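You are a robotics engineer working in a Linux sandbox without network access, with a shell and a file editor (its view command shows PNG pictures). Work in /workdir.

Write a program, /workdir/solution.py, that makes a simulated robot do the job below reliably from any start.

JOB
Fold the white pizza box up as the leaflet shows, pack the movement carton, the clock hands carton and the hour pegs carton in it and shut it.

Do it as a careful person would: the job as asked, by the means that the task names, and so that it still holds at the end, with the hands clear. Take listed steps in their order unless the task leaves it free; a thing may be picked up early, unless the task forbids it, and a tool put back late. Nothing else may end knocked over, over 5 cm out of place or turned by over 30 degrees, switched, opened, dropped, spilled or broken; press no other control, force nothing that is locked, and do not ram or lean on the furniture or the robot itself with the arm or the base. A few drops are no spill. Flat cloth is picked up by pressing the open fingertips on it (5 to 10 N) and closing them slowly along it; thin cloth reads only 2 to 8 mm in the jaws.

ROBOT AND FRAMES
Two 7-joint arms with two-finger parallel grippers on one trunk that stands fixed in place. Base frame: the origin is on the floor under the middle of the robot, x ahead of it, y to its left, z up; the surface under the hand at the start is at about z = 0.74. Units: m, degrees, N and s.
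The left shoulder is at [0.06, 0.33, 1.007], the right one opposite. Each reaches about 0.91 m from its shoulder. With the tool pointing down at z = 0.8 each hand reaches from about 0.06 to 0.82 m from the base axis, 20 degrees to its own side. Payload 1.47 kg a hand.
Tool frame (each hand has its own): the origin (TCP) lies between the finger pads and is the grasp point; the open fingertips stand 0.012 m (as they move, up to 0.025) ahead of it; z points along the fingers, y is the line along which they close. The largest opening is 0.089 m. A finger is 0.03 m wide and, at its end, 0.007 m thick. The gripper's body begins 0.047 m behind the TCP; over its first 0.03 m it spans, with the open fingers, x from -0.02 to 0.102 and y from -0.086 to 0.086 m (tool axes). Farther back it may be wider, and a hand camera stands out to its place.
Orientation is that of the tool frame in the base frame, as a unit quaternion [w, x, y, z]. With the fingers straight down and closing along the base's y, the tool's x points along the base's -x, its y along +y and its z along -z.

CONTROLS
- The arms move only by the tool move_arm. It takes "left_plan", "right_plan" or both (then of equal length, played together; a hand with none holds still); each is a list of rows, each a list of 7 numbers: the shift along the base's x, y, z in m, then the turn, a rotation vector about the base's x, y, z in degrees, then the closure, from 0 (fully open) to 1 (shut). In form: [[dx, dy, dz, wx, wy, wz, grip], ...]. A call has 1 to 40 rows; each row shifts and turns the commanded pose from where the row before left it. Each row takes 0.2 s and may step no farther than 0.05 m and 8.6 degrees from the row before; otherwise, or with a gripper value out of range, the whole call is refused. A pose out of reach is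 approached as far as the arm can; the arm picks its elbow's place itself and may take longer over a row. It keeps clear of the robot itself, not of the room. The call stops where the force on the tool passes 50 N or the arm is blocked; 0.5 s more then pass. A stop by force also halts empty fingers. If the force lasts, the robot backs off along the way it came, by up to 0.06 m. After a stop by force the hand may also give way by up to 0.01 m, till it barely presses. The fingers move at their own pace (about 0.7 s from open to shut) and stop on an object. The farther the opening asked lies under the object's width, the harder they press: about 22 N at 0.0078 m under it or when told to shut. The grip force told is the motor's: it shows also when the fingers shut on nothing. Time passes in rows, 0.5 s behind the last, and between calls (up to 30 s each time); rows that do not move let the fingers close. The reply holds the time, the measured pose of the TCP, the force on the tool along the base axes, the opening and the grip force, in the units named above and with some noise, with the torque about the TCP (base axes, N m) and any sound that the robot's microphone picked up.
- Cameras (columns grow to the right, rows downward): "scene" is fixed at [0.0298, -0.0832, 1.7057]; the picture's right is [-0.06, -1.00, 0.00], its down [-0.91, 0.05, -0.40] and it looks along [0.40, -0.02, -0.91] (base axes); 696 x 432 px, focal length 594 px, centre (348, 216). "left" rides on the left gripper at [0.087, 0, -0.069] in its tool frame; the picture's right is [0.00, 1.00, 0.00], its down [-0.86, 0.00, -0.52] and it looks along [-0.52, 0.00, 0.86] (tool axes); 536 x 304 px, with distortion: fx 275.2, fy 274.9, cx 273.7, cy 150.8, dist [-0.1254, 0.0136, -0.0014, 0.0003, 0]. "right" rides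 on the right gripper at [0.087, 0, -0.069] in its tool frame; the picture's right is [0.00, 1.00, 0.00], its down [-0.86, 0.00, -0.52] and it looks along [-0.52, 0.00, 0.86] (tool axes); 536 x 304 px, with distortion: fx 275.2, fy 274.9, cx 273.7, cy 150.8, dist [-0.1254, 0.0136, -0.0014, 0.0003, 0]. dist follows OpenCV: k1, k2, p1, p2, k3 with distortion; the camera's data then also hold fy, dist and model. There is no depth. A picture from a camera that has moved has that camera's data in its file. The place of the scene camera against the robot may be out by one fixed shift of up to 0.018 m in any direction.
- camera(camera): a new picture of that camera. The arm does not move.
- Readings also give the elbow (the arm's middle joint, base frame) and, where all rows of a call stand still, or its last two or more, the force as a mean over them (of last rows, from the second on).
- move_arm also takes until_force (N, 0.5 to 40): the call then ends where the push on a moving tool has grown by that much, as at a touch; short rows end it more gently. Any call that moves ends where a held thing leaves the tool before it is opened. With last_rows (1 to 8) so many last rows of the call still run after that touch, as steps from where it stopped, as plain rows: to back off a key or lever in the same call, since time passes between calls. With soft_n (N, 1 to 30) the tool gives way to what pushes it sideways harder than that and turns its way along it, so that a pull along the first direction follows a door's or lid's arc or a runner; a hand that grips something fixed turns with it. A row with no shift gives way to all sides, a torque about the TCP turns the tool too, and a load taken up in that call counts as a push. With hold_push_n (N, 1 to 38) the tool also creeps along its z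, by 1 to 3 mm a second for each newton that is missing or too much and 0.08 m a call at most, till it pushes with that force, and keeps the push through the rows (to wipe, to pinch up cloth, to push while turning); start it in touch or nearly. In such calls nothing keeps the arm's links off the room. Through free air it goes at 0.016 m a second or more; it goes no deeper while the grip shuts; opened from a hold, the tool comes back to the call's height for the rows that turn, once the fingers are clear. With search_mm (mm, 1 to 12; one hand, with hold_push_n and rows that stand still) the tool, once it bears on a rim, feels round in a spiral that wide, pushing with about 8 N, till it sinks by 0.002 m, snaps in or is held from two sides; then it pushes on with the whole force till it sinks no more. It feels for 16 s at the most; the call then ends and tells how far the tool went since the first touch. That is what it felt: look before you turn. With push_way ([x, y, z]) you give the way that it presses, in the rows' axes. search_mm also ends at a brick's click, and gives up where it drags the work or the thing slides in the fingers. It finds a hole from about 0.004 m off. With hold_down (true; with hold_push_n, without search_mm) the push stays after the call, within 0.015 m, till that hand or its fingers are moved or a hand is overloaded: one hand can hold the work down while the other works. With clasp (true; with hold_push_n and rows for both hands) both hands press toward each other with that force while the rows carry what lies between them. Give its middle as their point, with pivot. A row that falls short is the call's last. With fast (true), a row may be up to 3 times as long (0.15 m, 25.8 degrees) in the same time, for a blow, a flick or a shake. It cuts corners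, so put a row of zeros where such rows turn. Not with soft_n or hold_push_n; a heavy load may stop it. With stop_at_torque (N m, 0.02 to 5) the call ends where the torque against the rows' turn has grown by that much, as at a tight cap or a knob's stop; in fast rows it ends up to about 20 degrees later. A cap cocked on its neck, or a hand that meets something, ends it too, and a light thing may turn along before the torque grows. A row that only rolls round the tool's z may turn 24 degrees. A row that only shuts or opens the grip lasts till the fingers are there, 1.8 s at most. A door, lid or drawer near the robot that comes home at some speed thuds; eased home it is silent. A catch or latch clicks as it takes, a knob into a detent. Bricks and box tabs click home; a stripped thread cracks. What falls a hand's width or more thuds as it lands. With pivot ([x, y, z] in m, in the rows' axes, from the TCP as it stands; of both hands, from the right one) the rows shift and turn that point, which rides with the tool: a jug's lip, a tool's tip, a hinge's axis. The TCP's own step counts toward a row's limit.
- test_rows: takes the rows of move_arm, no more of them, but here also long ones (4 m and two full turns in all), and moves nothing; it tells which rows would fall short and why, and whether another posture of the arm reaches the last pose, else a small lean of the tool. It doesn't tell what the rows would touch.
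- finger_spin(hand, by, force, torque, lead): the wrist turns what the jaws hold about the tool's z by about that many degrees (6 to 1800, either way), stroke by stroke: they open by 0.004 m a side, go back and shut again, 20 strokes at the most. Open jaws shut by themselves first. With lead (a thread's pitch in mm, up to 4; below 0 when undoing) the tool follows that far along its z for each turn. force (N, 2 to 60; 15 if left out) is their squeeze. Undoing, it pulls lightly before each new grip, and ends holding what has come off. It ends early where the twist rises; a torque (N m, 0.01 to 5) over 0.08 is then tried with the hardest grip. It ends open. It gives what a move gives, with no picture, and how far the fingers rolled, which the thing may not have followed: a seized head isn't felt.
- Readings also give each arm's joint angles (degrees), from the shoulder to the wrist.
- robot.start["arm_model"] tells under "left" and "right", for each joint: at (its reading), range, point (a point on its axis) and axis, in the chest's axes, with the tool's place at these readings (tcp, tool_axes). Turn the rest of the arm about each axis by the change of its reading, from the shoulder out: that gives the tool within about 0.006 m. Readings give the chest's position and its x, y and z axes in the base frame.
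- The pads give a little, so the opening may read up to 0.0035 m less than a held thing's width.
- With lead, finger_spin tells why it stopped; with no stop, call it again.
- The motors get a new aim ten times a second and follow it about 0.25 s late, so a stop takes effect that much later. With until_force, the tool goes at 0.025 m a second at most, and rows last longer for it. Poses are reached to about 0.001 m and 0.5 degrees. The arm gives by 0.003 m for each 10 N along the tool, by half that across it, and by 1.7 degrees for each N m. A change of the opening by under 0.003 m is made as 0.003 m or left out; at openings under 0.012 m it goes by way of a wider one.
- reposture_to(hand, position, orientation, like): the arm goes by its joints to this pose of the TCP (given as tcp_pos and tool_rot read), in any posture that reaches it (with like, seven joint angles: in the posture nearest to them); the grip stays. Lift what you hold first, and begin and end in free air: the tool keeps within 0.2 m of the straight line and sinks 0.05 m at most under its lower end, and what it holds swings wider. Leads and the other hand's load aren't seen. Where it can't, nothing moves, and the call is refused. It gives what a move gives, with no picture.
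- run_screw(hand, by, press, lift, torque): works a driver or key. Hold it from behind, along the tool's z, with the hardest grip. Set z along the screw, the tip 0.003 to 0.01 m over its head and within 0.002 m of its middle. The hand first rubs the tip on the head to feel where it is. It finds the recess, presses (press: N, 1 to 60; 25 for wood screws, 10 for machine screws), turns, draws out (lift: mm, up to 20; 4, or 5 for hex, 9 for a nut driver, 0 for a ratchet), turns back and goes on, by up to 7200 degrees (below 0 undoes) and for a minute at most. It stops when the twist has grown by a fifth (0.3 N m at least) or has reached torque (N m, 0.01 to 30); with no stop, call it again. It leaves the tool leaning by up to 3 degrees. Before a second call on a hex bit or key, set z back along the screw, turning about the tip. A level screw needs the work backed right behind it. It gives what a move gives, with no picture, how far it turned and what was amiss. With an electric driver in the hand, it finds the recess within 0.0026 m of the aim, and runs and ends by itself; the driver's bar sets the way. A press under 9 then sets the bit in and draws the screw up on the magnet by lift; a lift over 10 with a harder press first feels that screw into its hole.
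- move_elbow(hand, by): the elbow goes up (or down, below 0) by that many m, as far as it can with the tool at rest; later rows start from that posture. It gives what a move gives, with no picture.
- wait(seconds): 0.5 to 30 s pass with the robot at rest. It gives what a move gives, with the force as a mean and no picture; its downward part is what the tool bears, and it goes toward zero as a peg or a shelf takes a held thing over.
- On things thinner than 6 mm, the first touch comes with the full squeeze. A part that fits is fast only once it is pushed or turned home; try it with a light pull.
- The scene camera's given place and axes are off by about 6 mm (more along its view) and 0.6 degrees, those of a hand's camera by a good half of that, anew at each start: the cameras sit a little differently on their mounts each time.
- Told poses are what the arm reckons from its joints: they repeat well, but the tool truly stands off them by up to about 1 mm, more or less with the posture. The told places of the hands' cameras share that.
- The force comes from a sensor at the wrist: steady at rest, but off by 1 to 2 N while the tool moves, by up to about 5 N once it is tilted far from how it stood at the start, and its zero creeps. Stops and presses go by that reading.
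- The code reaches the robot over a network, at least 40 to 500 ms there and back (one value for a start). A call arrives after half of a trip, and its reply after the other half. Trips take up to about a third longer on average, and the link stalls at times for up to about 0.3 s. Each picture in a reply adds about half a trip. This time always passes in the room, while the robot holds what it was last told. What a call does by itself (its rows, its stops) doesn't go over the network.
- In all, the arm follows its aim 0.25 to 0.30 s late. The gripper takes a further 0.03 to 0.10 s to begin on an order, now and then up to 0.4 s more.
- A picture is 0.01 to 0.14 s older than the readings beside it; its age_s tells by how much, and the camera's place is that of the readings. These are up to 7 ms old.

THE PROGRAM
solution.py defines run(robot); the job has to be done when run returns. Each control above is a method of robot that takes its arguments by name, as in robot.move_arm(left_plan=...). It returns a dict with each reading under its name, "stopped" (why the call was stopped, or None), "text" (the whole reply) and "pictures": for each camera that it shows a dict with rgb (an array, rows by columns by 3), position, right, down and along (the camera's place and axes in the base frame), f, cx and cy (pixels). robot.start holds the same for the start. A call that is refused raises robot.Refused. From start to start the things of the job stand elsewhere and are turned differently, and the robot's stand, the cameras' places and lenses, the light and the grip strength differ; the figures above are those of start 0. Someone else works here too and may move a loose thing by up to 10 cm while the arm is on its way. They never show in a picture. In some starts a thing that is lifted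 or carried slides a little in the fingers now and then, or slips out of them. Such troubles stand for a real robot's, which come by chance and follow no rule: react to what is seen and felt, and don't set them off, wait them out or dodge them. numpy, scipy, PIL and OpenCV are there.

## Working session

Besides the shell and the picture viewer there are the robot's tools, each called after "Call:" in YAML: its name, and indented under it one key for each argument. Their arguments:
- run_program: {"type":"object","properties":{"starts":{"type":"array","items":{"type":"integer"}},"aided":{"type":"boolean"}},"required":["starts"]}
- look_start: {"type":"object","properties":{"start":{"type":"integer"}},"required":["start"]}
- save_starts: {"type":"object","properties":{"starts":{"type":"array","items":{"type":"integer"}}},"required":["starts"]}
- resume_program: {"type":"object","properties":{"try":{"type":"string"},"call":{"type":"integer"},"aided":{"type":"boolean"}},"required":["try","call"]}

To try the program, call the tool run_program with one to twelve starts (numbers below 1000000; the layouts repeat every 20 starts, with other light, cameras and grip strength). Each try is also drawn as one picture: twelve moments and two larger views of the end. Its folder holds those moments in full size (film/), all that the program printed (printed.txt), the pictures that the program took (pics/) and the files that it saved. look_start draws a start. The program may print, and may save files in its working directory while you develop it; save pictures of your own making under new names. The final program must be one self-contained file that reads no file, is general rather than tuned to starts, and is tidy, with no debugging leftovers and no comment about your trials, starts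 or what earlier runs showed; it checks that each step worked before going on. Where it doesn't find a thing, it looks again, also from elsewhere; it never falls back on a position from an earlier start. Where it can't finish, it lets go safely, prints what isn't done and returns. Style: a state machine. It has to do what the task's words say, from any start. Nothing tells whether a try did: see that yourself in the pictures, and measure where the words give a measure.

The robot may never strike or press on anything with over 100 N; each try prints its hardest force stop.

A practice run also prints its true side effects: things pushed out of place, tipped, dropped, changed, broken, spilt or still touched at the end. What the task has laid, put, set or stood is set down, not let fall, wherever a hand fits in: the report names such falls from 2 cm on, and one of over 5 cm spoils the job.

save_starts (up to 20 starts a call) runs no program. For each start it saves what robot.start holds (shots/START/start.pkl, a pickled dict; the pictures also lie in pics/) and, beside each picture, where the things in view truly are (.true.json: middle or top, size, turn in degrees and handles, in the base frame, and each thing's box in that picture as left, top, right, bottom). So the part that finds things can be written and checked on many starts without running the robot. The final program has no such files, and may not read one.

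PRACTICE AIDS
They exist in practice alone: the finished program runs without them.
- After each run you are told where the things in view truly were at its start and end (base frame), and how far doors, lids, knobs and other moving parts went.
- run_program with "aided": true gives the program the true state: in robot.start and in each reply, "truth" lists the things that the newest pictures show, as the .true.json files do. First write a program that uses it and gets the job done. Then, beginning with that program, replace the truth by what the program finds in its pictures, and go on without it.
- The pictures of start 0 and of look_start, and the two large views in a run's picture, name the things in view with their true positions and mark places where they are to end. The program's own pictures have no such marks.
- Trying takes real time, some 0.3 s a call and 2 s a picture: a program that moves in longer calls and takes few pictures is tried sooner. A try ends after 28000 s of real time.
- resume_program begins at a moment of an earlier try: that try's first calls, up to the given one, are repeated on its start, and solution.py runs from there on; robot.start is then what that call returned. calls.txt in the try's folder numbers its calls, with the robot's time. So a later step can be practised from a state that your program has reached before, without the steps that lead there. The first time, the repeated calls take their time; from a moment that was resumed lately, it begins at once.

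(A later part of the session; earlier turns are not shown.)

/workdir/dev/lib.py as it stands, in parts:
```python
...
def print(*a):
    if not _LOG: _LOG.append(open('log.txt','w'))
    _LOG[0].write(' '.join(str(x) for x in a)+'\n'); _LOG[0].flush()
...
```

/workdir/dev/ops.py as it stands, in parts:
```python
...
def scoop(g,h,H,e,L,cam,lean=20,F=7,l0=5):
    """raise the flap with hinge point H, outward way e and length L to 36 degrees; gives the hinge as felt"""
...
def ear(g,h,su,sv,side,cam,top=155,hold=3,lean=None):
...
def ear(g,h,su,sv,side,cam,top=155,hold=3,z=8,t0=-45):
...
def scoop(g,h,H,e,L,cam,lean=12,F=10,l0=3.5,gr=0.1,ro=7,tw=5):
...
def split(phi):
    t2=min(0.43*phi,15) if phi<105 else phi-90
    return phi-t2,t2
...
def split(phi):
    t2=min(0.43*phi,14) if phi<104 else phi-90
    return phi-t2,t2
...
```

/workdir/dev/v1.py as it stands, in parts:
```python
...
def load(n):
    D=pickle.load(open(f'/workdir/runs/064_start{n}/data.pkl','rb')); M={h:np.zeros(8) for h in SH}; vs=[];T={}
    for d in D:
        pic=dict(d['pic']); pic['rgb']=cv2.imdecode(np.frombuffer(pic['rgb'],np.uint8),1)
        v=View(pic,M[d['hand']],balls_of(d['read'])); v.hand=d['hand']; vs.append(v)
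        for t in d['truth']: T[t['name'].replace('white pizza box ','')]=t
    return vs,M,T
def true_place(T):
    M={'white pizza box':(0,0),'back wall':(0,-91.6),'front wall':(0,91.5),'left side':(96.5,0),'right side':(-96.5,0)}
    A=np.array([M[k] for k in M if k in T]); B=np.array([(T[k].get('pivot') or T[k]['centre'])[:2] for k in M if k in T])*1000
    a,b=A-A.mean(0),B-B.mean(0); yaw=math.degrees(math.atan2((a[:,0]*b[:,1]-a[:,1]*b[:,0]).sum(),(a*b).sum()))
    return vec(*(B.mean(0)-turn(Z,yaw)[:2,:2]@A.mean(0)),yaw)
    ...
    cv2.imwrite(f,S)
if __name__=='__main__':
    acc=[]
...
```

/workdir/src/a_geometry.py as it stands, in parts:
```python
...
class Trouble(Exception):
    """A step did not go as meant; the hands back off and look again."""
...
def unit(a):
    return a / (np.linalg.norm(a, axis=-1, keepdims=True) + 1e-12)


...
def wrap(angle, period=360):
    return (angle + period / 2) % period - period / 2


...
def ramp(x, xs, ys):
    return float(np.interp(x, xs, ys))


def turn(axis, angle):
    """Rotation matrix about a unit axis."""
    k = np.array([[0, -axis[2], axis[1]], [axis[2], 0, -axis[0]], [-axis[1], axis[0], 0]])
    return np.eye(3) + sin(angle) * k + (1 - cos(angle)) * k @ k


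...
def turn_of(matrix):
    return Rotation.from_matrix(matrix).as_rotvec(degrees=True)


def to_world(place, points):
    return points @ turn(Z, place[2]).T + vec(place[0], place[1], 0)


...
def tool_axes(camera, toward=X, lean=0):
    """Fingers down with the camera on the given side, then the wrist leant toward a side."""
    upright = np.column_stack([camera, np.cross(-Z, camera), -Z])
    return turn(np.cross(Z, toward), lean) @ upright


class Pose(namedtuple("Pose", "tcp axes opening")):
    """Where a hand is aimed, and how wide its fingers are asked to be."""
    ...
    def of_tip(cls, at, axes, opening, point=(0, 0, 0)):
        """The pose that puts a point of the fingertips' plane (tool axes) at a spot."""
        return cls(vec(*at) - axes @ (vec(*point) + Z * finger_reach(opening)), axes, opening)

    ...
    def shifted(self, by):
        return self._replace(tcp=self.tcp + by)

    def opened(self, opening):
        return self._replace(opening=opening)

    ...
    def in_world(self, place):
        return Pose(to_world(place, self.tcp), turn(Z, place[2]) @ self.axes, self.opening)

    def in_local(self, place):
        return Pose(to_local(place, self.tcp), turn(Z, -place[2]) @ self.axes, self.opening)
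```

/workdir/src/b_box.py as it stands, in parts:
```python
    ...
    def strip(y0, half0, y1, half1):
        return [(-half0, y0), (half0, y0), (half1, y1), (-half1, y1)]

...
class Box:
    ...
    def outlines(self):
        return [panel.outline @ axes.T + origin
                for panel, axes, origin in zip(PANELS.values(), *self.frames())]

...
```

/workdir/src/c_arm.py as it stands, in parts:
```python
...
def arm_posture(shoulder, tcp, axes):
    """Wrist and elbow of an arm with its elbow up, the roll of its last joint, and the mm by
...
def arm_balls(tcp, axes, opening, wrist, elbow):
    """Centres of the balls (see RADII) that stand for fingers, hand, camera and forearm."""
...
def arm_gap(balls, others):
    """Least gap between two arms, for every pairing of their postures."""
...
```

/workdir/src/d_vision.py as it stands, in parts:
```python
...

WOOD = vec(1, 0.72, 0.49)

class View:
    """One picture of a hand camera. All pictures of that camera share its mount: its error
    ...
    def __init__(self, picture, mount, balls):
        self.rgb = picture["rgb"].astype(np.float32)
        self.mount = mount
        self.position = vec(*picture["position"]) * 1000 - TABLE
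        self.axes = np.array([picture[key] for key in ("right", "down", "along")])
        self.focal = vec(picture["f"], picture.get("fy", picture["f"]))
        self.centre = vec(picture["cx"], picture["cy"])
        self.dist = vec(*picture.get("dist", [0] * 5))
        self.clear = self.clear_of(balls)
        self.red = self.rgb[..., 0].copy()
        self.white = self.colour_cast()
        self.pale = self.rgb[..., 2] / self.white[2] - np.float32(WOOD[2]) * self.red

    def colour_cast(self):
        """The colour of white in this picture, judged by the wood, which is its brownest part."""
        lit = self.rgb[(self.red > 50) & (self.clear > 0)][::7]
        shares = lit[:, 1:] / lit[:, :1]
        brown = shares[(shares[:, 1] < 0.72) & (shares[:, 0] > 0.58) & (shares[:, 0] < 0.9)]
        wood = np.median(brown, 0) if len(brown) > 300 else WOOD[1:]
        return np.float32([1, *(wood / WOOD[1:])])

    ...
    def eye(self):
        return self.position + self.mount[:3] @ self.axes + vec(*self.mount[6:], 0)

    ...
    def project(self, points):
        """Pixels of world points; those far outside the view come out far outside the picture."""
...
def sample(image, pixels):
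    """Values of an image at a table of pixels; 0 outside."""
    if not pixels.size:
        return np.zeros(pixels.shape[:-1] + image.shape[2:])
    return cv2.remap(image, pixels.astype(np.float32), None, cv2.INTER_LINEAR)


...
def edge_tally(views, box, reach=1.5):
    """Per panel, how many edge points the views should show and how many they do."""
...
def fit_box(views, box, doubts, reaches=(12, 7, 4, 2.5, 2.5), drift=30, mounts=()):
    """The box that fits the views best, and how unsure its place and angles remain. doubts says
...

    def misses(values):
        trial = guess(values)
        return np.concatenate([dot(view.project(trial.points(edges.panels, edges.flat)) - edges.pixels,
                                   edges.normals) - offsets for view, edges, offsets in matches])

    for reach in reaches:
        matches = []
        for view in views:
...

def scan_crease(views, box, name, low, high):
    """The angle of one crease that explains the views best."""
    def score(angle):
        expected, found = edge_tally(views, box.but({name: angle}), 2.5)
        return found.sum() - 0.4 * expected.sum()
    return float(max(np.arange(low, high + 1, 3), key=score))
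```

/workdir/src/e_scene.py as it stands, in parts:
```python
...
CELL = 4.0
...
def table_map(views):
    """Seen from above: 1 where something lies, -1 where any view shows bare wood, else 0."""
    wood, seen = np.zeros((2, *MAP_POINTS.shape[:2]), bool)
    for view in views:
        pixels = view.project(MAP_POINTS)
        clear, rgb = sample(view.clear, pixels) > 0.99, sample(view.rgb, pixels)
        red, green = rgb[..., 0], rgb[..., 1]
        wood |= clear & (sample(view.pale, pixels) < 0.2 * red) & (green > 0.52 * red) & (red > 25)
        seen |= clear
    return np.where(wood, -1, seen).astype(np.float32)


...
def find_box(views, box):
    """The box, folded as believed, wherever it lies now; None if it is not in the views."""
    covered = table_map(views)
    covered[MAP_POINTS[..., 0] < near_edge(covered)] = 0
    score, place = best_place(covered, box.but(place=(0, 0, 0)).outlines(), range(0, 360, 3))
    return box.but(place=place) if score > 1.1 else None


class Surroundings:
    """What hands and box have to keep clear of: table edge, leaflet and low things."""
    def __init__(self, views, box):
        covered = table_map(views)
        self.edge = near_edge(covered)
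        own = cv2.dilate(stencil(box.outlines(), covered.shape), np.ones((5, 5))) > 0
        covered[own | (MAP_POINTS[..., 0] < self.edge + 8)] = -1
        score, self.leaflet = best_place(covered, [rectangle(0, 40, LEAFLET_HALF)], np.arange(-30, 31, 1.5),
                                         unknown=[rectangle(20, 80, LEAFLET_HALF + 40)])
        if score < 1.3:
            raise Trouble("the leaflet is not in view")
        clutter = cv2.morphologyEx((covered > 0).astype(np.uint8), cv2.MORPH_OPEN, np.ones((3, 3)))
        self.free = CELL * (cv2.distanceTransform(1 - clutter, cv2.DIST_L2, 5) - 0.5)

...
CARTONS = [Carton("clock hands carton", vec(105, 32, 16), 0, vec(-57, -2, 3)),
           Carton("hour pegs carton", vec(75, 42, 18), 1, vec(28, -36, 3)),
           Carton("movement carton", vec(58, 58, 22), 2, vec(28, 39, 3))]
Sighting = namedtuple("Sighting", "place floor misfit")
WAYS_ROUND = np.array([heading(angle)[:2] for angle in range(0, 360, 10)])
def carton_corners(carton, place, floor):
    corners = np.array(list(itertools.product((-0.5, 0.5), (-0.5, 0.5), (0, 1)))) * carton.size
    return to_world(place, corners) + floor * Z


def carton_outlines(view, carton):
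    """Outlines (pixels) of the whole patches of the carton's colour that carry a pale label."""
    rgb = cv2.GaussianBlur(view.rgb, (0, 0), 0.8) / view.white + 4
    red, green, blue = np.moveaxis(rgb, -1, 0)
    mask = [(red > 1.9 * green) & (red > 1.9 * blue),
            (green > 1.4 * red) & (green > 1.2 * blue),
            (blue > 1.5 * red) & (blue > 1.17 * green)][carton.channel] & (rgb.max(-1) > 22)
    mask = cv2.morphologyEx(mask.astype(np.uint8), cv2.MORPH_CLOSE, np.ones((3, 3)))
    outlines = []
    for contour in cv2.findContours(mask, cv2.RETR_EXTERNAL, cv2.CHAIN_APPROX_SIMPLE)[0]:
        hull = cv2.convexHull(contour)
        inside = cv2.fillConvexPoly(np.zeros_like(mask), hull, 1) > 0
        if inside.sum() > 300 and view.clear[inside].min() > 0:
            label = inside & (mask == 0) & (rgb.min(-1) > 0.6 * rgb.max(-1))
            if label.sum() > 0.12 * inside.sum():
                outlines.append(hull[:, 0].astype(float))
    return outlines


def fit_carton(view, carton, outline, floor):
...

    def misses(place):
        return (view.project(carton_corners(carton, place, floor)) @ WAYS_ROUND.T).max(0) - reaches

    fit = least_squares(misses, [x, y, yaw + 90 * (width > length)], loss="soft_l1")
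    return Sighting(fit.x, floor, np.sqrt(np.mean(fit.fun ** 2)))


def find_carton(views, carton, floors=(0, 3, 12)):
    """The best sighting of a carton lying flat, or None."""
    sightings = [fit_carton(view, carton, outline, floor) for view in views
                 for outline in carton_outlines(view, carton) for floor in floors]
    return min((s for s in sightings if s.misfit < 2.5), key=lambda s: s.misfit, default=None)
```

View /workdir/v/a.png

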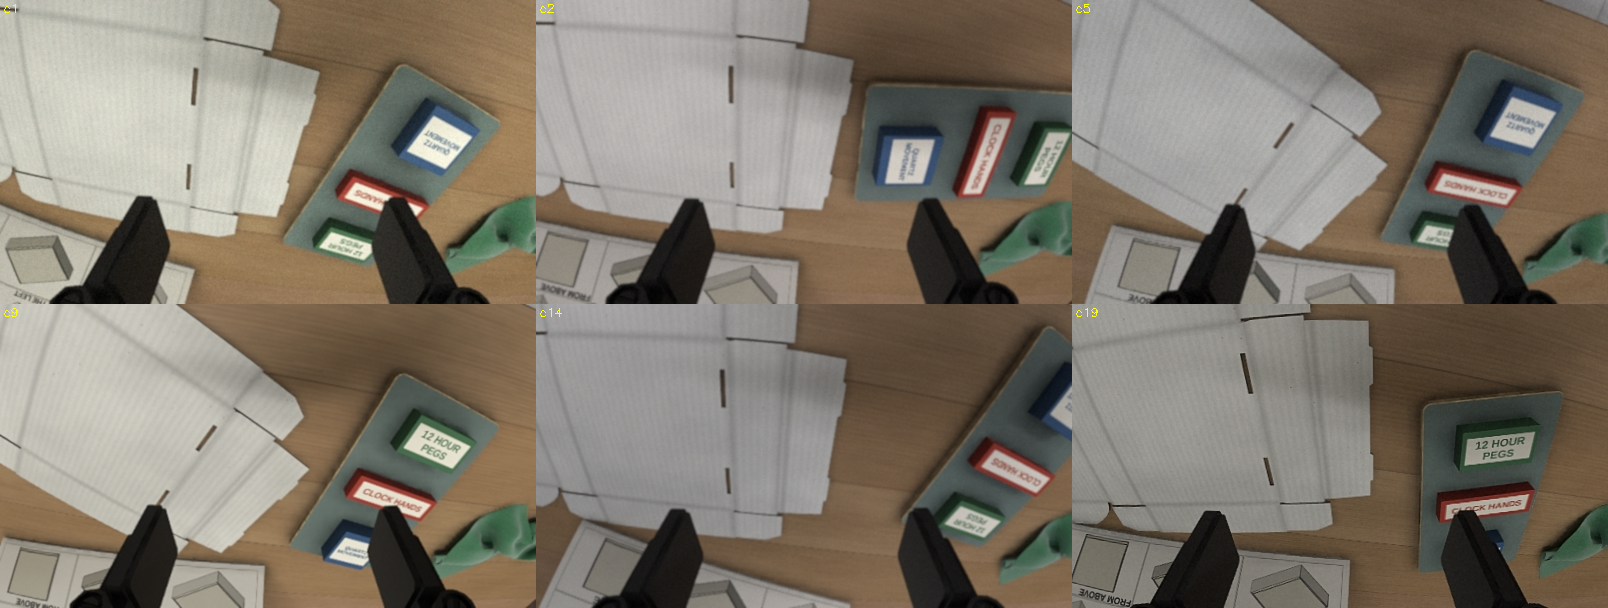

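```bash
cd /workdir; python3 - <<'E'
s=open('src/d_vision.py').read()
s=s.replace("WOOD = vec(1, 0.72, 0.49)","WOOD = vec(1, 0.81, 0.62)")
s=s.replace("(shares[:, 1] < 0.72) & (shares[:, 0] > 0.58) & (shares[:, 0] < 0.9)","(shares[:, 1] < 0.76) & (shares[:, 0] > 0.65) & (shares[:, 0] < 0.92)")
s=s.replace("self.pale = self.rgb[..., 2] / self.white[2] - np.float32(WOOD[2]) * self.red","self.rgb /= self.colour_cast()\n        self.pale = self.rgb[..., 2] - np.float32(WOOD[2]) * self.red").replace("        self.white = self.colour_cast()\n","")
s=s[:s.index("def scan_crease")]+'''def agreement(views, box):
    """Grows with every expected edge that the views show and falls with every one they lack."""
    expected, found = edge_tally(views, box, 2.5)
    return found.sum() - 0.4 * expected.sum()


'''
open('src/d_vision.py','w').write(s)
s=open('src/e_scene.py').read()
s=s.replace("(sample(view.pale, pixels) < 0.2 * red) & (green > 0.52 * red)","(sample(view.pale, pixels) < 0.17 * red) & (green > 0.7 * red)")
s=s.replace("        self.free = CELL","        clutter = cv2.morphologyEx(clutter, cv2.MORPH_CLOSE, np.ones((13, 13)))\n        self.free = CELL")
s=s.replace("cv2.GaussianBlur(view.rgb, (0, 0), 0.8) / view.white + 4","cv2.GaussianBlur(view.rgb, (0, 0), 0.7) + 3")
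s=s.replace("(red > 1.9 * green) & (red > 1.9 * blue)","(red > 1.5 * green) & (red > 1.5 * blue)").replace("(green > 1.4 * red) & (green > 1.2 * blue)","(green > 1.18 * red) & (green > 1.11 * blue)").replace("(blue > 1.5 * red) & (blue > 1.17 * green)","(blue > 1.3 * red) & (blue > 1.13 * green)")
s=s.replace('''    def misses(place):
        return (view.project(carton_corners(carton, place, floor)) @ WAYS_ROUND.T).max(0) - reaches

    fit = least_squares(misses, [x, y, yaw + 90 * (width > length)], loss="soft_l1")
    return Sighting(fit.x, floor, np.sqrt(np.mean(fit.fun ** 2)))
''','''    def misses(values):
        corners, blur = view.project(carton_corners(carton, values[:3], floor)), values[3]
        return np.append((corners @ WAYS_ROUND.T).max(0) - reaches - blur, 3 * (blur - 0.7))

    fit = least_squares(misses, [x, y, yaw + 90 * (width > length), 0.7], loss="soft_l1")
    return Sighting(fit.x[:3], floor, np.sqrt(np.mean(fit.fun ** 2)))
''')
open('src/e_scene.py','w').write(s)
E
sed -i 's/,\[v.white.round(2) for v in vs\[:2\]\]//' /tmp/o.py; cat > /tmp/o.py <<'E'
exec(open('dev/v1.py').read().split("if __name__")[0])
ims=[]
for n in (1,2,5,9,14,19):
    vs,M,T=load(n); tp=true_place(T); t=time.time()
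    b=find_box(vs[:4],Box((0,0,0)))
    b,sp=fit_box(vs,b,{},reaches=(14,10,7,4,2.5,2.5),mounts=list(M.values())); print(n,b.place-tp,M['left'],M['right'],[ '%d/%d'%tuple(x.sum() for x in edge_tally([v],b)[::-1]) for v in vs])
    S=Surroundings(vs,b); print('  edge',S.edge,'leaflet',S.leaflet)
    for c in CARTONS:
        tc=vec(*T[c.name]['centre'][:2])*1000; o=[]
        for k,v in enumerate(vs):
            s=find_carton([v],c)
            if s: o.append(f"{k}:{(s.place[:2]-tc).round(1)} {wrap(s.place[2]-T[c.name]['yaw'],90):.0f} f{s.floor} m{s.misfit:.1f}")
        print('    ',c.name[:5],*o)
E
python3 /tmp/o.py | sed 's/  */ /g'
cat > src/f_hand.py <<'E'
# ---------------------------------------------------------------- moving a hand

JOINT_STIFFNESS = vec(1500, 1500, 1000, 1000, 1000, 800, 800)
TOOL_GIVE = vec(0.15, 0.15, 0.3)


class Hand:
    """One arm. play() takes poses in world axes; everything else is in the box's axes."""

    def __init__(self, job, name):
        self.job, self.name = job, name
        self.model = job.robot.start["arm_model"][name]
        self.chest = vec(*job.robot.start["chest position"]) * 1000 - TABLE
        self.shoulder = self.chest + vec(*self.model["point"][1]) * 1000
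        self.mount = np.zeros(8)
        self.opening = min(self.told.opening, FULL_OPENING)
        self.holding = False

    def reading(self, key):
        return np.array(self.job.reply[f"{self.name}_{key}"], float)

    @property
    def told(self):
        axes = Rotation.from_quat(np.roll(self.reading("tool_rot"), -1)).as_matrix()
        return Pose(self.reading("tcp_pos") * 1000 - TABLE, axes, float(self.reading("width")) * 1000)

    @property
    def now(self):
        return self.told.shifted(vec(*self.mount[6:], 0))

    def joints(self):
        """A point on each joint's axis and that axis, as the arm stands."""
        axes, origin, points, ways = np.eye(3), self.chest, [], []
        for angle, at, point, axis in zip(self.reading("joint angles"), self.model["at"],
                                          np.array(self.model["point"]) * 1000, unit(np.array(self.model["axis"]))):
            points.append(axes @ point + origin)
            ways.append(axes @ axis)
            axes = axes @ turn(axis, angle - at)
            origin = points[-1] - axes @ point
        return np.array(points), np.array(ways)

    def balls(self):
        points = self.joints()[0]
        return arm_balls(*self.now, points[5], points[3])

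    def roll(self):
        aside = (self.joints()[0][5] - self.now.tcp) @ self.now.axes
        return math.degrees(math.atan2(-aside[1], -aside[0]))

    def compliance(self):
        """The mm that the tool gives for each N on it, in world axes."""
        points, ways = self.joints()
        levers, axes = np.cross(ways, self.now.tip() - points).T, self.now.axes
        return 1.05 * ((levers / JOINT_STIFFNESS) @ levers.T / 1000 + (axes * TOOL_GIVE) @ axes.T)

    def world_aim(self):
        """The commanded pose: where the tool would stand if nothing pushed it."""
        force = self.reading("force")
        bend = self.compliance() @ force if np.linalg.norm(force) > 1.6 else 0
        return self.now.shifted(-bend).opened(self.opening)

    def play(self, poses, step=40, swing=8, start=None, carrying=False, **options):
        """Move through poses in rows of at most step mm and swing degrees, as steps from start if
        that is given. True if the move ended at a touch that was asked for."""
        last, rows = start or self.world_aim(), []
        for pose in poses:
            shift, rotation = pose.tcp - last.tcp, turn_of(pose.axes @ last.axes.T)
            count = max(1, math.ceil(max(np.linalg.norm(shift) / step, np.linalg.norm(rotation) / swing) - 1e-6))
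            grip = np.clip(1 - pose.opening / FULL_OPENING, 0, 1)
            rows += [[*map(float, [*shift / count / 1000, *rotation / count, grip])]] * count
            last = pose
        self.opening, self.holding = last.opening, options.get("hold_down", False)
        while rows:
            reply = self.job.call("move_arm", **{f"{self.name}_plan": rows[:40]}, **options)
            stopped = reply["stopped"] or ""
            for key in reply:
                if "out of reach" in key:
                    raise Trouble(f"the {self.name} hand fell short in {reply[key]}")
            if "as was asked" in stopped:
                return True
            if stopped and (carrying or "left the tool" not in stopped):
                raise Trouble(stopped)
            rows = rows[int(re.search(r"row (\d+)", stopped).group(1)) if stopped else 40:]
        return False

    @property
    def place(self):
        return self.job.box.place

    @property
    def pose(self):
        return self.now.in_local(self.place)

    @property
    def aim(self):
        return self.world_aim().in_local(self.place)

    @property
    def force(self):
        return self.reading("force") @ turn(Z, self.place[2])

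    def give(self, force):
        axes = turn(Z, self.place[2])
        return axes.T @ self.compliance() @ axes @ force

    def move(self, poses, start=None, push=None, **options):
        """Move through poses; with push, the hand also creeps on till it pushes with that force."""
        if push is not None:
            options.update(hold_push_n=float(np.linalg.norm(push)),
                           push_way=[*map(float, turn(Z, self.place[2]) @ unit(push))])
        return self.play([pose.in_world(self.place) for pose in poses],
                         start=start and start.in_world(self.place), **options)

    def shift(self, by, **options):
        return self.move([self.aim.shifted(by)], **options)

    def lower_to(self, pose):
        """Come down to a pose that should be in free air, ready to stop on anything in the way."""
        if self.move([pose], step=10, until_force=6):
            raise Trouble(f"the {self.name} hand met something on its way down")

    def touch_down(self, depth, force=3, step=3, **options):
        if not self.shift(-depth * Z, step=step, until_force=force, **options):
            raise Trouble(f"the {self.name} hand felt nothing under it")

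    def hold(self, pose, force):
        """Press the box down with the fingertips and keep pressing."""
        self.move([pose.shifted(62 * Z)])
        self.lower_to(pose.shifted(12 * Z))
        self.touch_down(20, step=4)
        way = -unit(self.give(Z))
        self.move([self.aim] * 4, push=-force * way[2] * way, hold_down=True)

    def view(self):
        picture = self.job.robot.camera(camera=self.name)["pictures"][self.name]
        balls = np.vstack([np.column_stack([hand.balls(), RADII]) for hand in self.job.hands])
        return View(picture, self.mount, balls)


E
cat > src/g_plan.py <<'E'
# ---------------------------------------------------------------- choosing hands, places and routes

AMPLE = 24
HOVER = 125
Choice = namedtuple("Choice", "hand poses cost detail")
Plan = namedtuple("Plan", "score margin place work hold")


def raised(pose, height=HOVER):
    return pose.shifted(Z * max(0, height - pose.tip()[2]))


def sweep(start, goal, twist):
    """Poses from start to goal that roll about the tool's axis by about that twist."""
    tilt = np.cross(start.axes[:, 2], goal.axes[:, 2])
    angle = math.degrees(math.atan2(np.linalg.norm(tilt), start.axes[:, 2] @ goal.axes[:, 2]))
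    rest = (turn(unit(tilt), angle) @ start.axes).T @ goal.axes
    twist += wrap(math.degrees(math.atan2(rest[1, 0], rest[0, 0])) - twist)
    count = math.ceil(max(np.linalg.norm(goal.tcp - start.tcp) / 45, math.hypot(angle, twist) / 7.9, 1))
    return [Pose(start.tcp + (goal.tcp - start.tcp) * share,
                 turn(unit(tilt), angle * share) @ start.axes @ turn(Z, twist * share), goal.opening)
            for share in np.arange(1, count + 1) / count]


class Planner:
    """Judges poses by their margin: the mm by which they keep clear of limits and obstacles."""

    def __init__(self, job):
        self.job = job

    def margins(self, hand, poses, places=np.zeros((1, 3)), lenient=0):
        """For poses in box axes, at each place of the box: margins, and the arm's balls."""
        turns = np.array([turn(Z, yaw) for yaw in places[:, 2]])
        tcps, axes, openings = map(np.array, zip(*poses))
        tcps = tcps @ turns.transpose(0, 2, 1) + (places * (1, 1, 0))[:, None]
        axes = turns[:, None] @ axes
        wrist, elbow, _, slack = arm_posture(hand.shoulder, tcps, axes)
        balls = arm_balls(tcps, axes, np.broadcast_to(openings, slack.shape), wrist, elbow)
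        gaps = [np.linalg.norm((balls - other.shoulder)[..., :2], axis=-1) - 65 for other in self.job.hands]
        gaps = [np.where(np.arange(len(RADII)) < HAND, gap, 1e3) for gap in gaps]
        if self.job.around:
            leaflet, low = self.job.around.room(balls)
            on_table = np.where(balls[..., 2] < 15, balls[..., 0] - self.job.around.edge + 20, 1e3)
            gaps += [leaflet, low + 14, on_table]
        return np.minimum(slack + lenient, (np.minimum.reduce(gaps) - RADII).min(-1)), balls

    def margins_of(self, choices, places):
        return np.column_stack([self.margins(c.hand, c.poses, places)[0].min(1) for c in choices])

    def best_at(self, place, works, holds):
        """The best way to work, and to hold with the other hand, with the box at this place."""
        best = Plan(-np.inf, -np.inf, place, None, None)
        for worker in self.job.hands:
            options = [hold for hold in holds if hold.hand is not worker]
            if options:
                poses = [pose for hold in options for pose in hold.poses]
                held, held_balls = self.margins(options[0].hand, poses, place[None])
                held, costs = held.reshape(len(options), -1).min(1), vec(*(hold.cost for hold in options))
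                held_balls = held_balls.reshape(len(options), -1, len(RADII), 3)
            for work in (work for work in works if work.hand is worker):
                margin, balls = self.margins(worker, work.poses, place[None])
                margin, hold, cost = min(margin.min(), AMPLE), None, work.cost
                if holds:
                    useful = np.flatnonzero(np.minimum(held, margin) - costs - cost > best.score) if options else []
                    if not len(useful):
                        continue
                    gaps = arm_gap(held_balls[useful], balls).reshape(len(useful), -1).min(1)
                    both = np.minimum(np.minimum(held[useful], gaps), margin)
                    k = (both - costs[useful]).argmax()
                    margin, hold, cost = both[k], options[useful[k]], cost + costs[useful[k]]
                if margin - cost > best.score:
                    best = Plan(margin - cost, margin, place, work, hold)
        return best

    def free_places(self):
        """Places to which the box can slide straight without meeting anything or tipping."""
        box, around = self.job.box, self.job.around
        outline = box.but(place=(0, 0, 0)).points()[::3]

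        def room(place):
            leaflet, low = around.room(to_world(place, outline))
            return min(leaflet.min(), low.min())

        least = min(room(box.place) - 1, 6)
        places = []
        for place in itertools.product(np.arange(110, 310, 15) + around.edge, range(-380, 60, 20), range(-24, 25, 8)):
            change = place - box.place
            change[2] = wrap(change[2])
            if (to_world(place, -140 * Y)[0] > around.edge + 90 and room(place) > 12
                    and all(room(box.place + share * change) > least for share in (0.1, 0.25, 0.5, 0.75))):
                places.append(place)
        return np.array(places).reshape(-1, 3)

    def best(self, works, holds):
        """The best plan, with the box where it lies if that is good enough."""
        here = self.job.box.place
        best = self.best_at(here, works, holds)
        places = self.free_places() if best.margin < 12 else []
        if len(places):
            trouble = 6 + np.linalg.norm((places - here) * (1, 1, 3), axis=1) / 40
            bounds = (self.margins_of(works, places).clip(max=AMPLE) - [w.cost for w in works]).max(1) - trouble
            for i in np.argsort(-bounds)[:250]:
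                if bounds[i] <= best.score:
                    break
                plan = self.best_at(places[i], works, holds)
                if plan.score - trouble[i] > best.score:
                    best = plan._replace(score=plan.score - trouble[i])
        return best

    def route(self, hand, start, roll, goal, other_balls):
        """Margin and poses of the best way from start to goal, high over the box."""
        tallest = max(outline[:, 2].max() for outline in self.job.box.outlines()) if self.job.box else 0
        height = max(HOVER - 15, tallest + 40)
        first, last = raised(start, height), raised(goal, height)
        twist = roll - arm_posture(hand.shoulder, *last[:2])[2]
        side = np.sign(hand.shoulder[1])
        routes = [sweep(first, last, twist)]
        for via in (vec(400, last.tcp[1], height + 70), vec(420, side * 300, height + 90)):
            there = first._replace(tcp=via)
            swung = arm_posture(hand.shoulder, *there[:2])[2] - arm_posture(hand.shoulder, *first[:2])[2]
            twist = roll + wrap(swung) - arm_posture(hand.shoulder, via, last.axes)[2]
            turned = last._replace(tcp=via)
            routes.append(sweep(first, there, 0) + sweep(there, turned, twist) + sweep(turned, last, 0))
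        judged = []
        for cost, poses in enumerate(routes):
            poses = [first] * (first.tcp[2] > start.tcp[2] + 1) + poses + [goal]
            margins, balls = self.margins(hand, poses, lenient=30)
            margin = min(margins.min(), arm_gap(balls, other_balls).min(), AMPLE)
            judged.append((margin - 5 * cost, poses))
        return max(judged, key=lambda entry: entry[0])

    def routes(self, goals):
        """Moves, one hand at a time, that bring hands to their goals (world axes); a hand that is
        in the way goes aside first."""
        left, right = self.job.hands
        rests = {hand: self.job.rest_pose(hand) for hand in self.job.hands if not hand.holding}
        best = (-np.inf, [])
        for aside in ([], [left], [right], [left, right], [right, left]):
            if best[0] > 10 or any(hand not in rests for hand in aside):
                continue
            for order in itertools.permutations(goals):
                state = {hand: (hand.world_aim(), hand.roll(), hand.balls()) for hand in self.job.hands}
                score, moves = AMPLE, []
                for hand, goal in [(hand, rests[hand]) for hand in aside] + [(hand, goals[hand]) for hand in order]:
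                    margin, poses = self.route(hand, *state[hand][:2], goal, state[right if hand is left else left][2])
                    wrist, elbow, roll, _ = arm_posture(hand.shoulder, *goal[:2])
                    state[hand] = (goal, roll, arm_balls(*goal, wrist, elbow))
                    score = min(score, margin)
                    moves.append((hand, poses))
                if score - 2 * len(aside) > best[0]:
                    best = (score - 2 * len(aside), moves)
        if best[0] < -30:
            raise Trouble("there is no clear way for the hands")
        return best[1]


E
cat > src/h_folds.py <<'E'
# ---------------------------------------------------------------- folding motions, in box axes
#
# A flap is taken off the table by the pad of one open finger: the pad's corner presses on the
# cut edge, rolls it up by friction, and the other corner is twisted under it. `side` (1 or -1)
# says at which end of the crease the hand's camera is.

FINGER_HALF, FINGER_THICK = 15, 7
Scoop = namedtuple("Scoop", "force opening lean twist roll back")
FLAP_SCOOP = Scoop(force=10, opening=80, lean=3.5, twist=5, roll=7, back=3)
STRIP_SCOOP = Scoop(force=7, opening=62, lean=8, twist=8, roll=11, back=4)


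def pad_at(spot, axes, opening, way, corner=0):
    """The end of the pad of the finger that stands toward way, at a spot."""
    return Pose.of_tip(spot, axes, opening, (corner, np.sign(axes[:, 1] @ way) * opening / 2, 0))


def back_at(spot, axes, way, offset=FINGER_THICK):
    """The end of the shut fingers' back that faces way, at a spot."""
    return Pose.of_tip(spot, axes, 0, (0, np.sign(axes[:, 1] @ way) * offset, 0))


class Flap(namedtuple("Flap", "hinge out length side")):
    """A part of the blank that lies on the table beyond a crease, and how the hand meets it."""

    @property
    def crease(self):
        return np.cross(Z, self.out)

    def along(self, angle):
        return self.out * cos(angle) + Z * sin(angle)

    def underside(self, angle, reach):
        return self.hinge + HALF_CARD * (Z + self.along(angle - 90)) + reach * self.along(angle)

    def axes(self, lean, twist=0, roll=0):
        return turn(Z, twist) @ turn(self.out, roll) @ tool_axes(self.side * self.crease, self.out, lean)

    def corner(self, which, opening):
        return self.side * vec(which * FINGER_HALF, opening / 2, 0)

    def contact(self, angle, lean, overlap):
        """Where the fingertips are when they bear on the flap, overlapping it by so much."""
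        if angle < 90 - lean:
            return self.underside(angle, self.length) + overlap * self.axes(lean)[:, 2]
        return self.underside(angle, self.length - overlap)

    def ready_pose(self, scoop):
        spot = self.hinge + FINGER_HALF * self.crease + (self.length + 5) * self.out + 4 * Z
        return Pose.of_tip(spot, self.axes(scoop.lean, scoop.twist), scoop.opening, self.corner(1, scoop.opening))

    def under_pose(self, edge, scoop, lean, depth, share):
        """The pad's leading corner under an edge; share is how much of the roll is left."""
        axes = self.axes(lean, -scoop.back * share, scoop.roll * share)
        return Pose.of_tip(edge + depth * axes[:, 2] - FINGER_HALF * self.crease, axes, scoop.opening,
                           self.corner(-1, scoop.opening))

    def arc_pose(self, angle, lean=12):
        overlap = ramp(angle, (36, 90 - lean), (6, 11))
        opening = ramp(angle, (70, 115), (FLAP_SCOOP.opening, 27))
        return pad_at(self.contact(angle, lean, overlap), self.axes(lean), opening, self.out)

    def press_pose(self, angle):
        return back_at(self.contact(angle, 0, 8), self.axes(0), -self.out)

    def pressed_angle(self, hand):
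        tip = hand.pose.tip((0, -self.side * FINGER_THICK, 0)) - self.hinge - HALF_CARD * Z
        out, up = tip @ self.out, tip[2]
        return math.degrees(math.atan2(up, out) + math.asin(HALF_CARD / math.hypot(up, out))) % 360


def get_under(hand, flap, scoop, path):
    """Scoop the flap's edge off the table and lead it along the path, pushing on it."""
    ready, push = flap.ready_pose(scoop), -scoop.force * flap.out
    first, second = flap.corner(1, scoop.opening), flap.corner(-1, scoop.opening)
    hand.move([ready.shifted(60 * Z)])
    hand.lower_to(ready)
    hand.touch_down(15, force=2, step=2)
    sunk = hand.aim.shifted(-Z * max(0, hand.give(0.5 * Z - push)[2]))
    hand.move([sunk] * 6, push=push)
    rolls, twists = np.linspace(0, 1, round(scoop.roll / 1.8) + 1)[1:], np.linspace(0, 1, scoop.back + 1)[1:]
    aim = hand.aim
    hand.move([aim.turned(turn(flap.out, scoop.roll * s), second).shifted(Z * s * scoop.roll / 22)
               for s in rolls], push=push)
    aim = hand.aim
    hand.move([aim.turned(turn(Z, -(scoop.twist + scoop.back) * s), first) for s in twists], push=push)
    hand.move(path[1:], start=path[0], push=push)
    if hand.force @ flap.out < 2 or abs((hand.pose.tcp - path[-1].tcp) @ flap.out) > 9:
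        raise Trouble("the edge slipped off the finger")


def lift_flap(hand, flap, scoop, top):
    """Take a flat flap off the table and bend it up to top degrees."""
    first = math.degrees(3.2 / flap.length)
    get_under(hand, flap, scoop, [
        flap.under_pose(flap.underside(angle, flap.length), scoop, ramp(angle, (first, 22), (scoop.lean, 12)),
                        ramp(angle, (first, 36), (3, 6)), ramp(angle, (first, 30), (1, 0)))
        for angle in np.linspace(first, 36, 11)])
    hand.move([flap.arc_pose(angle).shifted(hand.give(ramp(angle, (36, 125), (6, 4.5)) * flap.along(angle + 90)))
               for angle in np.linspace(36, top, 10)[1:]])
    hand.job.call("wait", seconds=1)
    hand.shift(15 * flap.out + 45 * Z)


def overbend(hand, flap, goal, most):
    """Bend a raised flap on to goal degrees, with at most so much force, and let it spring back."""
    hand.move([raised(flap.press_pose(15), 75)])
    hand.lower_to(flap.press_pose(15))
    hand.move([flap.press_pose(angle) for angle in np.linspace(15, min(135, goal), 9)[1:]])
    for _ in range(7):
        angle = flap.pressed_angle(hand)
        if angle > goal - 1.5 or hand.force[2] > most:
            break
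        hand.shift(flap.press_pose(min(goal + 1, angle + 9)).tcp - hand.pose.tcp, step=3)
    inward = flap.along(flap.pressed_angle(hand) + 90)
    if hand.force @ inward < -7:
        hand.move([hand.pose.shifted(hand.give(7 * inward)).opened(0)])
    hand.job.call("wait", seconds=4)
    reached = flap.pressed_angle(hand)
    hand.shift(60 * Z, step=12)
    return reached


class Ear(namedtuple("Ear", "across end camera")):
    """An ear of a standing side: across points to that side, end to the ear."""

    def pose(self, angle):
        along = self.end * cos(angle) - self.across * sin(angle)
        inward = -self.across * cos(angle) - self.end * sin(angle)
        axes = tool_axes(self.camera)
        depth = FINGER_HALF * abs(inward @ axes[:, 0]) + FINGER_THICK * abs(inward @ axes[:, 1]) + HALF_CARD
        return Pose.of_tip(96.5 * self.across + 88 * self.end + 36 * along - depth * inward + 8 * Z, axes, 0)


def turn_ear_in(hand, ear, top):
    hand.move([raised(ear.pose(-45), 62)])
    hand.lower_to(ear.pose(-45))
    hand.move([ear.pose(angle) for angle in np.linspace(-45, top, 15)[1:]])
    hand.job.call("wait", seconds=3)
    hand.move([ear.pose(angle) for angle in np.linspace(top, 70, 5)[1:]] + [raised(ear.pose(70), 75)])


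class Strip(Flap):
    """The front wall, its top and the inner wall. `wall` is the front wall's angle, `knee` the
    sum of the two folds at its top."""

    def inner_wall(self, wall, top, knee, reach):
        return (self.hinge + HALF_CARD * (Z + self.along(wall + knee - 90)) + 49 * self.along(wall)
                + 7.1 * self.along(wall + top) + reach * self.along(wall + knee))

    def end(self, wall, knee, back=0):
        return self.inner_wall(wall, knee - min(knee / 2, 12), knee, 45 - back)

    def knee_pose(self, wall, knee, lean, overlap):
        axes = self.axes(lean)
        spot = self.end(wall, knee) + overlap * axes[:, 2] if wall + knee < 90 - lean else self.end(wall, knee, overlap)
        return pad_at(spot, axes, STRIP_SCOOP.opening, Y)

    def curl_pose(self, wall, knee):
        top, lean = min(knee - 10, 90), ramp(knee, (110, 170), (0, -12))
        spot = (self.inner_wall(wall, top, knee, 36) if wall + knee > 90
                else self.inner_wall(wall, top, knee, 45) - 9 * Z)
        return back_at(spot, self.axes(lean), -Y, ramp(wall + knee + lean, (176, 184), (7, -7)))

    def wall_pose(self, wall, opening):
        overlap = ramp(wall, (50, 89), (8, 5))
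        return pad_at(self._replace(length=49).contact(wall, 15, overlap), self.axes(15), opening, Y)

    def jaw_pose(self, knee, lean, most_top=82):
        """One pad behind the upright front wall, the other on the inner wall."""
        axes = self.axes(lean)
        spot, across = self.inner_wall(90, min(0.65 * knee, most_top), knee, 36), self.side * axes[:, 1]
        opening = (93.3 - spot[1]) / across[1] if lean >= 0 else (vec(0, 93.3, 50) - spot) @ across
        return pad_at(spot, axes, opening, -Y)


def crease_strip(hand, strip, scoop):
    """Take the flat strip off the table so that the folds at the wall's top give first."""
    get_under(hand, strip, scoop, [
        strip.under_pose(strip.end(11 - 10 * s, 14 - 8 * s), scoop, 5 + 3 * s, 6 - 1.5 * s, s)
        for s in np.linspace(1, 0, 7)])
    stations = np.array([(11, 14, 5, 6), (16, 25, 2, 6), (20, 37, 0, 6), (23, 50, -3, 7),
                         (32, 65, -3, 10), (55, 55, 0, 12), (88, 48, 0, 12)], float)
    hand.move([strip.knee_pose(*between) for a, b in zip(stations, stations[1:])
               for between in np.linspace(a, b, 4)[1:]])
    hand.job.call("wait", seconds=1.5)
    hand.move([strip.knee_pose(wall, knee, 0, 12) for wall, knee in ((75, 40), (60, 30), (45, 22))])
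    hand.shift(vec(0, 20, 40))


def curl_strip(hand, strip):
    """Push the front wall up against the ears and curl the inner wall over them."""
    hand.move([Pose.of_tip((0, 175, height), strip.axes(0), 0) for height in (130, 65)])
    hand.move([strip.curl_pose(wall, ramp(wall, (40, 80), (25, 42))) for wall in np.linspace(42, 89, 8)])
    hand.move([strip.curl_pose(89, knee) for knee in np.linspace(42, 174, 28)[1:]])
    hand.job.call("wait", seconds=3)
    hand.shift(-20 * Y)
    hand.shift(90 * Z)


def roll_strip(hand, strip):
    """Stand the curled strip up and squeeze the inner wall down past the floor."""
    hand.move([strip.wall_pose(38, 67).shifted(70 * Z), strip.wall_pose(38, 67)])
    hand.move([strip.wall_pose(wall, 67) for wall in np.linspace(46, 89, 8)]
              + [strip.wall_pose(89, opening) for opening in (59, 52, 46, 46)])
    hand.move([strip.jaw_pose(knee, ramp(knee, (90, 125, 155), (15, 5, -12))) for knee in np.linspace(90, 155, 17)[1:]])
    hand.move([strip.jaw_pose(165, -12, 72)] * 3)
    pinch = strip.jaw_pose(180, -12, 72).opened(0)
    hand.move([pinch] * 3)
    hand.job.call("wait", seconds=1.5)
    hand.move([pinch.shifted(-6 * Z)] * 2)
    hand.move([pinch.shifted(-3 * Z).opened(36)] * 2)
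    hand.shift(vec(0, -5, 80))


def lock_strip(hand, strip):
    """Pinch the doubled wall at its foot and press it home. Gives how thick and high it was."""
    def astride(height, opening):
        return Pose.of_tip((0, 88.5, height), strip.axes(-4), opening)

    hand.move([astride(70, 31)])
    hand.lower_to(astride(9, 31))
    hand.move([astride(9, 0)] * 4)
    thickness = hand.now.opening
    hand.move([astride(9, 31)] * 2)
    hand.shift(70 * Z)
    hand.move([Pose.of_tip((0, 85, height), strip.axes(0), 0) for height in (80, 80, 80, 64)])
    hand.touch_down(18)
    hand.move([hand.aim] * 10, push=-28 * Z)
    height = hand.pose.tip()[2]
    hand.shift(70 * Z)
    return thickness, height


# The lid. `back` is the back wall's angle, `lid` and `flap` those of the next two creases, and
# `lift` the lid's angle to the table while both back creases give.

LID_LENGTH = 174.8


def lid_way(angle):
    return vec(0, -cos(angle), sin(angle))


def lid_point(back, lid, reach, outside=HALF_CARD):
    return (vec(0, -91.6, HALF_CARD) + 49.1 * lid_way(back) + reach * lid_way(back + lid)
            + outside * lid_way(back + lid - 90))


def flap_point(back, lid, flap, reach):
    angle = back + lid + flap
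    return lid_point(back, lid, 173.3, 0) + reach * lid_way(angle) + HALF_CARD * lid_way(angle - 90)


def back_and_lid(lift):
    lid = max(min(0.43 * lift, 14), lift - 90)
    return lift - lid, lid


def hook_pose(camera, lift, flap, lean=None):
    """The outer pad under the half raised flap."""
    lean = ramp(lift, (0, 35), (32, 5)) if lean is None else lean
    return pad_at(flap_point(*back_and_lid(lift), flap + 5, 22), tool_axes(camera, -Y, lean), 60, -Y)


def shove_pose(back, lid, lean, overlap):
    """The shut fingers' narrow side behind the lid's free edge."""
    axes = tool_axes(-Y, -Y, lean)
    spot = (lid_point(back, lid, LID_LENGTH) + overlap * axes[:, 2] if back + lid < 90 - lean
            else lid_point(back, lid, LID_LENGTH - overlap))
    return Pose.of_tip(spot, axes, 0, (-FINGER_HALF, 0, 0))


def raise_pose(lift):
    return shove_pose(*back_and_lid(lift), ramp(lift, (40, 90), (42, 30)), ramp(lift, (20, 70, 127), (16, 20, 25)))


def lower_pose(lid):
    return shove_pose(90, lid, 32, LID_LENGTH - 90 / sin(lid))


def stop_pose(y, z):
    """Open fingers as a stop behind the back wall."""
    return Pose.of_tip((0, y, z), tool_axes(-Y, -Y, 12), 80, (-FINGER_HALF, 0, 0))


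def tuck_pose(camera, lid, flap, opening=56):
    """One pad on the flap, the other finger on the lid."""
    spot = flap_point(90, lid, flap, 24)
    spans = spot - np.array([lid_point(90, lid, reach) for reach in np.linspace(60, 170, 221)])
    span = spans[abs(np.linalg.norm(spans, axis=1) - opening).argmin()]
    lean = min(-12, math.degrees(math.atan2(span[2], span[1])))
    return pad_at(spot, tool_axes(camera, -Y, lean), opening, Y)


def catch_pose(camera, flap):
    return pad_at(flap_point(90, 68, flap, 24), tool_axes(camera, -Y, -15), 50, Y)


def hook_lid(hand, camera, flap):
    """Lift the flat lid by its flap till the back creases give, and let it down again."""
    under = hook_pose(camera, 0, flap)
    hand.move([under.shifted(vec(0, -18, 70))])
    hand.lower_to(under.shifted(-18 * Y))
    hand.move([under], step=6)
    hand.move([hook_pose(camera, lift, flap) for lift in np.linspace(0, 100, 22)[1:]])
    hand.job.call("wait", seconds=3)
    hand.move([hook_pose(camera, lift, flap, 5) for lift in np.linspace(100, 40, 8)[1:]])
    hand.shift(60 * Z)
    hand.shift(-130 * Y)


E
```

```text
1 [-0.42 0.18 -0.19] [ 1.38 2.19 2.3 0.26 -0.09 0.07 0.03 -1.41] [ 0.76 0.69 5.19 0.24 -0.32 -0.14 -0.04 1.41] ['128/129', '212/227', '69/69', '124/131', '75/77', '91/93', '78/86', '94/101']
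 edge 250.0 leaflet [ 644. -272. -12.]
 clock 0:[ 0.6 -2.4] -0 f12 m0.6 1:[3.8 6.8] 0 f3 m0.4
 hour 0:[ 1.6 -2.2] 1 f12 m0.6 1:[-1.4 -1.9] 0 f12 m0.3
 movem 0:[ 1.1 -1.3] -0 f12 m0.6 2:[ 0.7 -1.1] -0 f12 m0.6 4:[ 0.9 -1. ] -0 f12 m0.5 6:[ 1.7 -0. ] 1 f12 m0.6
2 [-0.33 0.92 -0.29] [-0.47 0.54 -2.49 -0.04 -0.04 -0.13 0.74 0.08] [ 2.12 2.55 3.68 -0.27 0.04 -0.07 -0.74 -0.09] ['105/108', '216/232', '48/48', '104/109', '75/78', '91/94', '76/88', '95/113']
 edge 298.0 leaflet [ 688. -288. 1.5]
 clock 0:[ 4.7 -4.5] 1 f3 m0.5 1:[ 1.3 -0.9] 0 f12 m0.4 4:[ 0.3 -1. ] 0 f12 m0.7 6:[ 1.2 -0.8] 1 f12 m0.5
 hour 0:[ 1.3 -1.4] 1 f12 m0.5 1:[ 1.1 -1.5] 1 f12 m0.3 2:[ 0.8 -0.6] -0 f12 m0.6
 movem 0:[ 5. -5.9] -2 f3 m0.5 1:[ 1.1 -0.3] 0 f12 m0.4 4:[ 0. -0.8] -0 f12 m0.5 6:[ 1.1 -0.7] 1 f12 m0.4
5 [ 1.47 -0.1 -0.09] [-2.75 -1.22 -3.21 -0.21 -0.02 0.09 -0.64 -1.47] [ 2.09 -2.23 4.29 0.09 -0.05 -0.23 0.64 1.46] ['110/116', '149/154', '64/85', '151/165', '73/81', '103/113', '91/94', '71/79']
 edge 250.0 leaflet [620. -76. -1.5]
 clock 0:[ 1.2 -1.8] 0 f12 m0.5 2:[ 1.4 -0.9] 0 f12 m0.5 4:[ 1. -1.5] -0 f12 m0.6
 hour 0:[ 1.1 -1.3] 0 f12 m0.6 1:[ 1.8 -1.4] 1 f12 m0.3
 movem 0:[ 0.2 -1.3] 0 f12 m0.5 2:[ 0.4 -0.5] -0 f12 m0.6 4:[-3.7 4.8] 1 f3 m0.6 6:[ 1.2 -0.3] 1 f12 m0.5
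9 [1.18 2.65 0.23] [ 1.06 -0.16 -6.72 0.01 -0.09 0.34 0.05 -0.92] [ 3.07 -0.04 6.1 -0.04 -0.09 0. -0.05 0.91] ['101/103', '219/230', '34/35', '84/116', '64/80', '100/115', '64/91', '75/78']
 edge 342.0 leaflet [ 760. -264. 6.]
 clock 0:[0.7 0.8] 0 f12 m0.6 1:[1.1 1.9] 0 f12 m0.4 4:[-0.7 2.6] -0 f12 m0.3
 hour 0:[-0.1 1.9] 0 f12 m0.5 1:[0.4 1.7] 1 f12 m0.4 4:[-2. 3.3] -0 f12 m0.5 6:[-0.6 2.9] 1 f12 m0.5
 movem
14 [-0.07 1.29 -0.17] [ 4.57 -1.28 -2.03 -0.01 -0.27 -0.24 -0.18 -1.27] [-0.82 -2.87 3.51 -0.09 -0.16 0.42 0.19 1.26] ['93/94', '208/222', '42/42', '87/101', '77/80', '93/97', '79/88', '111/112']
 edge 298.0 leaflet [ 712. -220. -16.5]
 clock 0:[ 0.4 -0.8] -0 f12 m0.5 1:[5. 7.] 1 f3 m0.4 2:[ 0.3 -0.6] 1 f12 m0.5 3:[-1.9 7.7] 0 f3 m0.4 6:[1.4 2. ] 1 f12 m0.5
 hour 0:[ 0.8 -1.1] 1 f12 m0.5 1:[-0.2 -0.8] 2 f12 m0.5
 movem 0:[ 0.7 -1.1] 1 f12 m0.5 1:[3.3 7. ] 1 f3 m0.8 2:[ 0. -0.5] 1 f12 m0.5 3:[-2.9 8.3] 0 f3 m0.3 4:[-5.1 10. ] 2 f3 m0.5
19 [-0.13 0.56 -0.17] [ 2.44 -2.23 3.88 0.2 -0.14 -0.27 -0.14 -0.77] [ 0.92 0.36 3.96 0.05 0.11 -0.16 0.14 0.76] ['95/97', '199/205', '38/38', '96/97', '84/87', '81/92', '82/89', '106/116']
 edge 298.0 leaflet [ 692. -300. 3.]
 clock 0:[ 1.9 -1.9] -1 f12 m0.3 1:[ 0.7 -0.3] -0 f12 m0.4
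 hour 0:[ 1.6 -1.1] -1 f12 m0.4 1:[ 1.1 -0.4] 1 f12 m0.4 2:[ 1.4 -1.1] 0 f12 m0.5 3:[ 0.3 -1.3] 0 f12 m0.6 4:[ 1.5 -1.5] -1 f12 m0.4 6:[ 1.3 -0.9] -0 f12 m0.3
 movem
```

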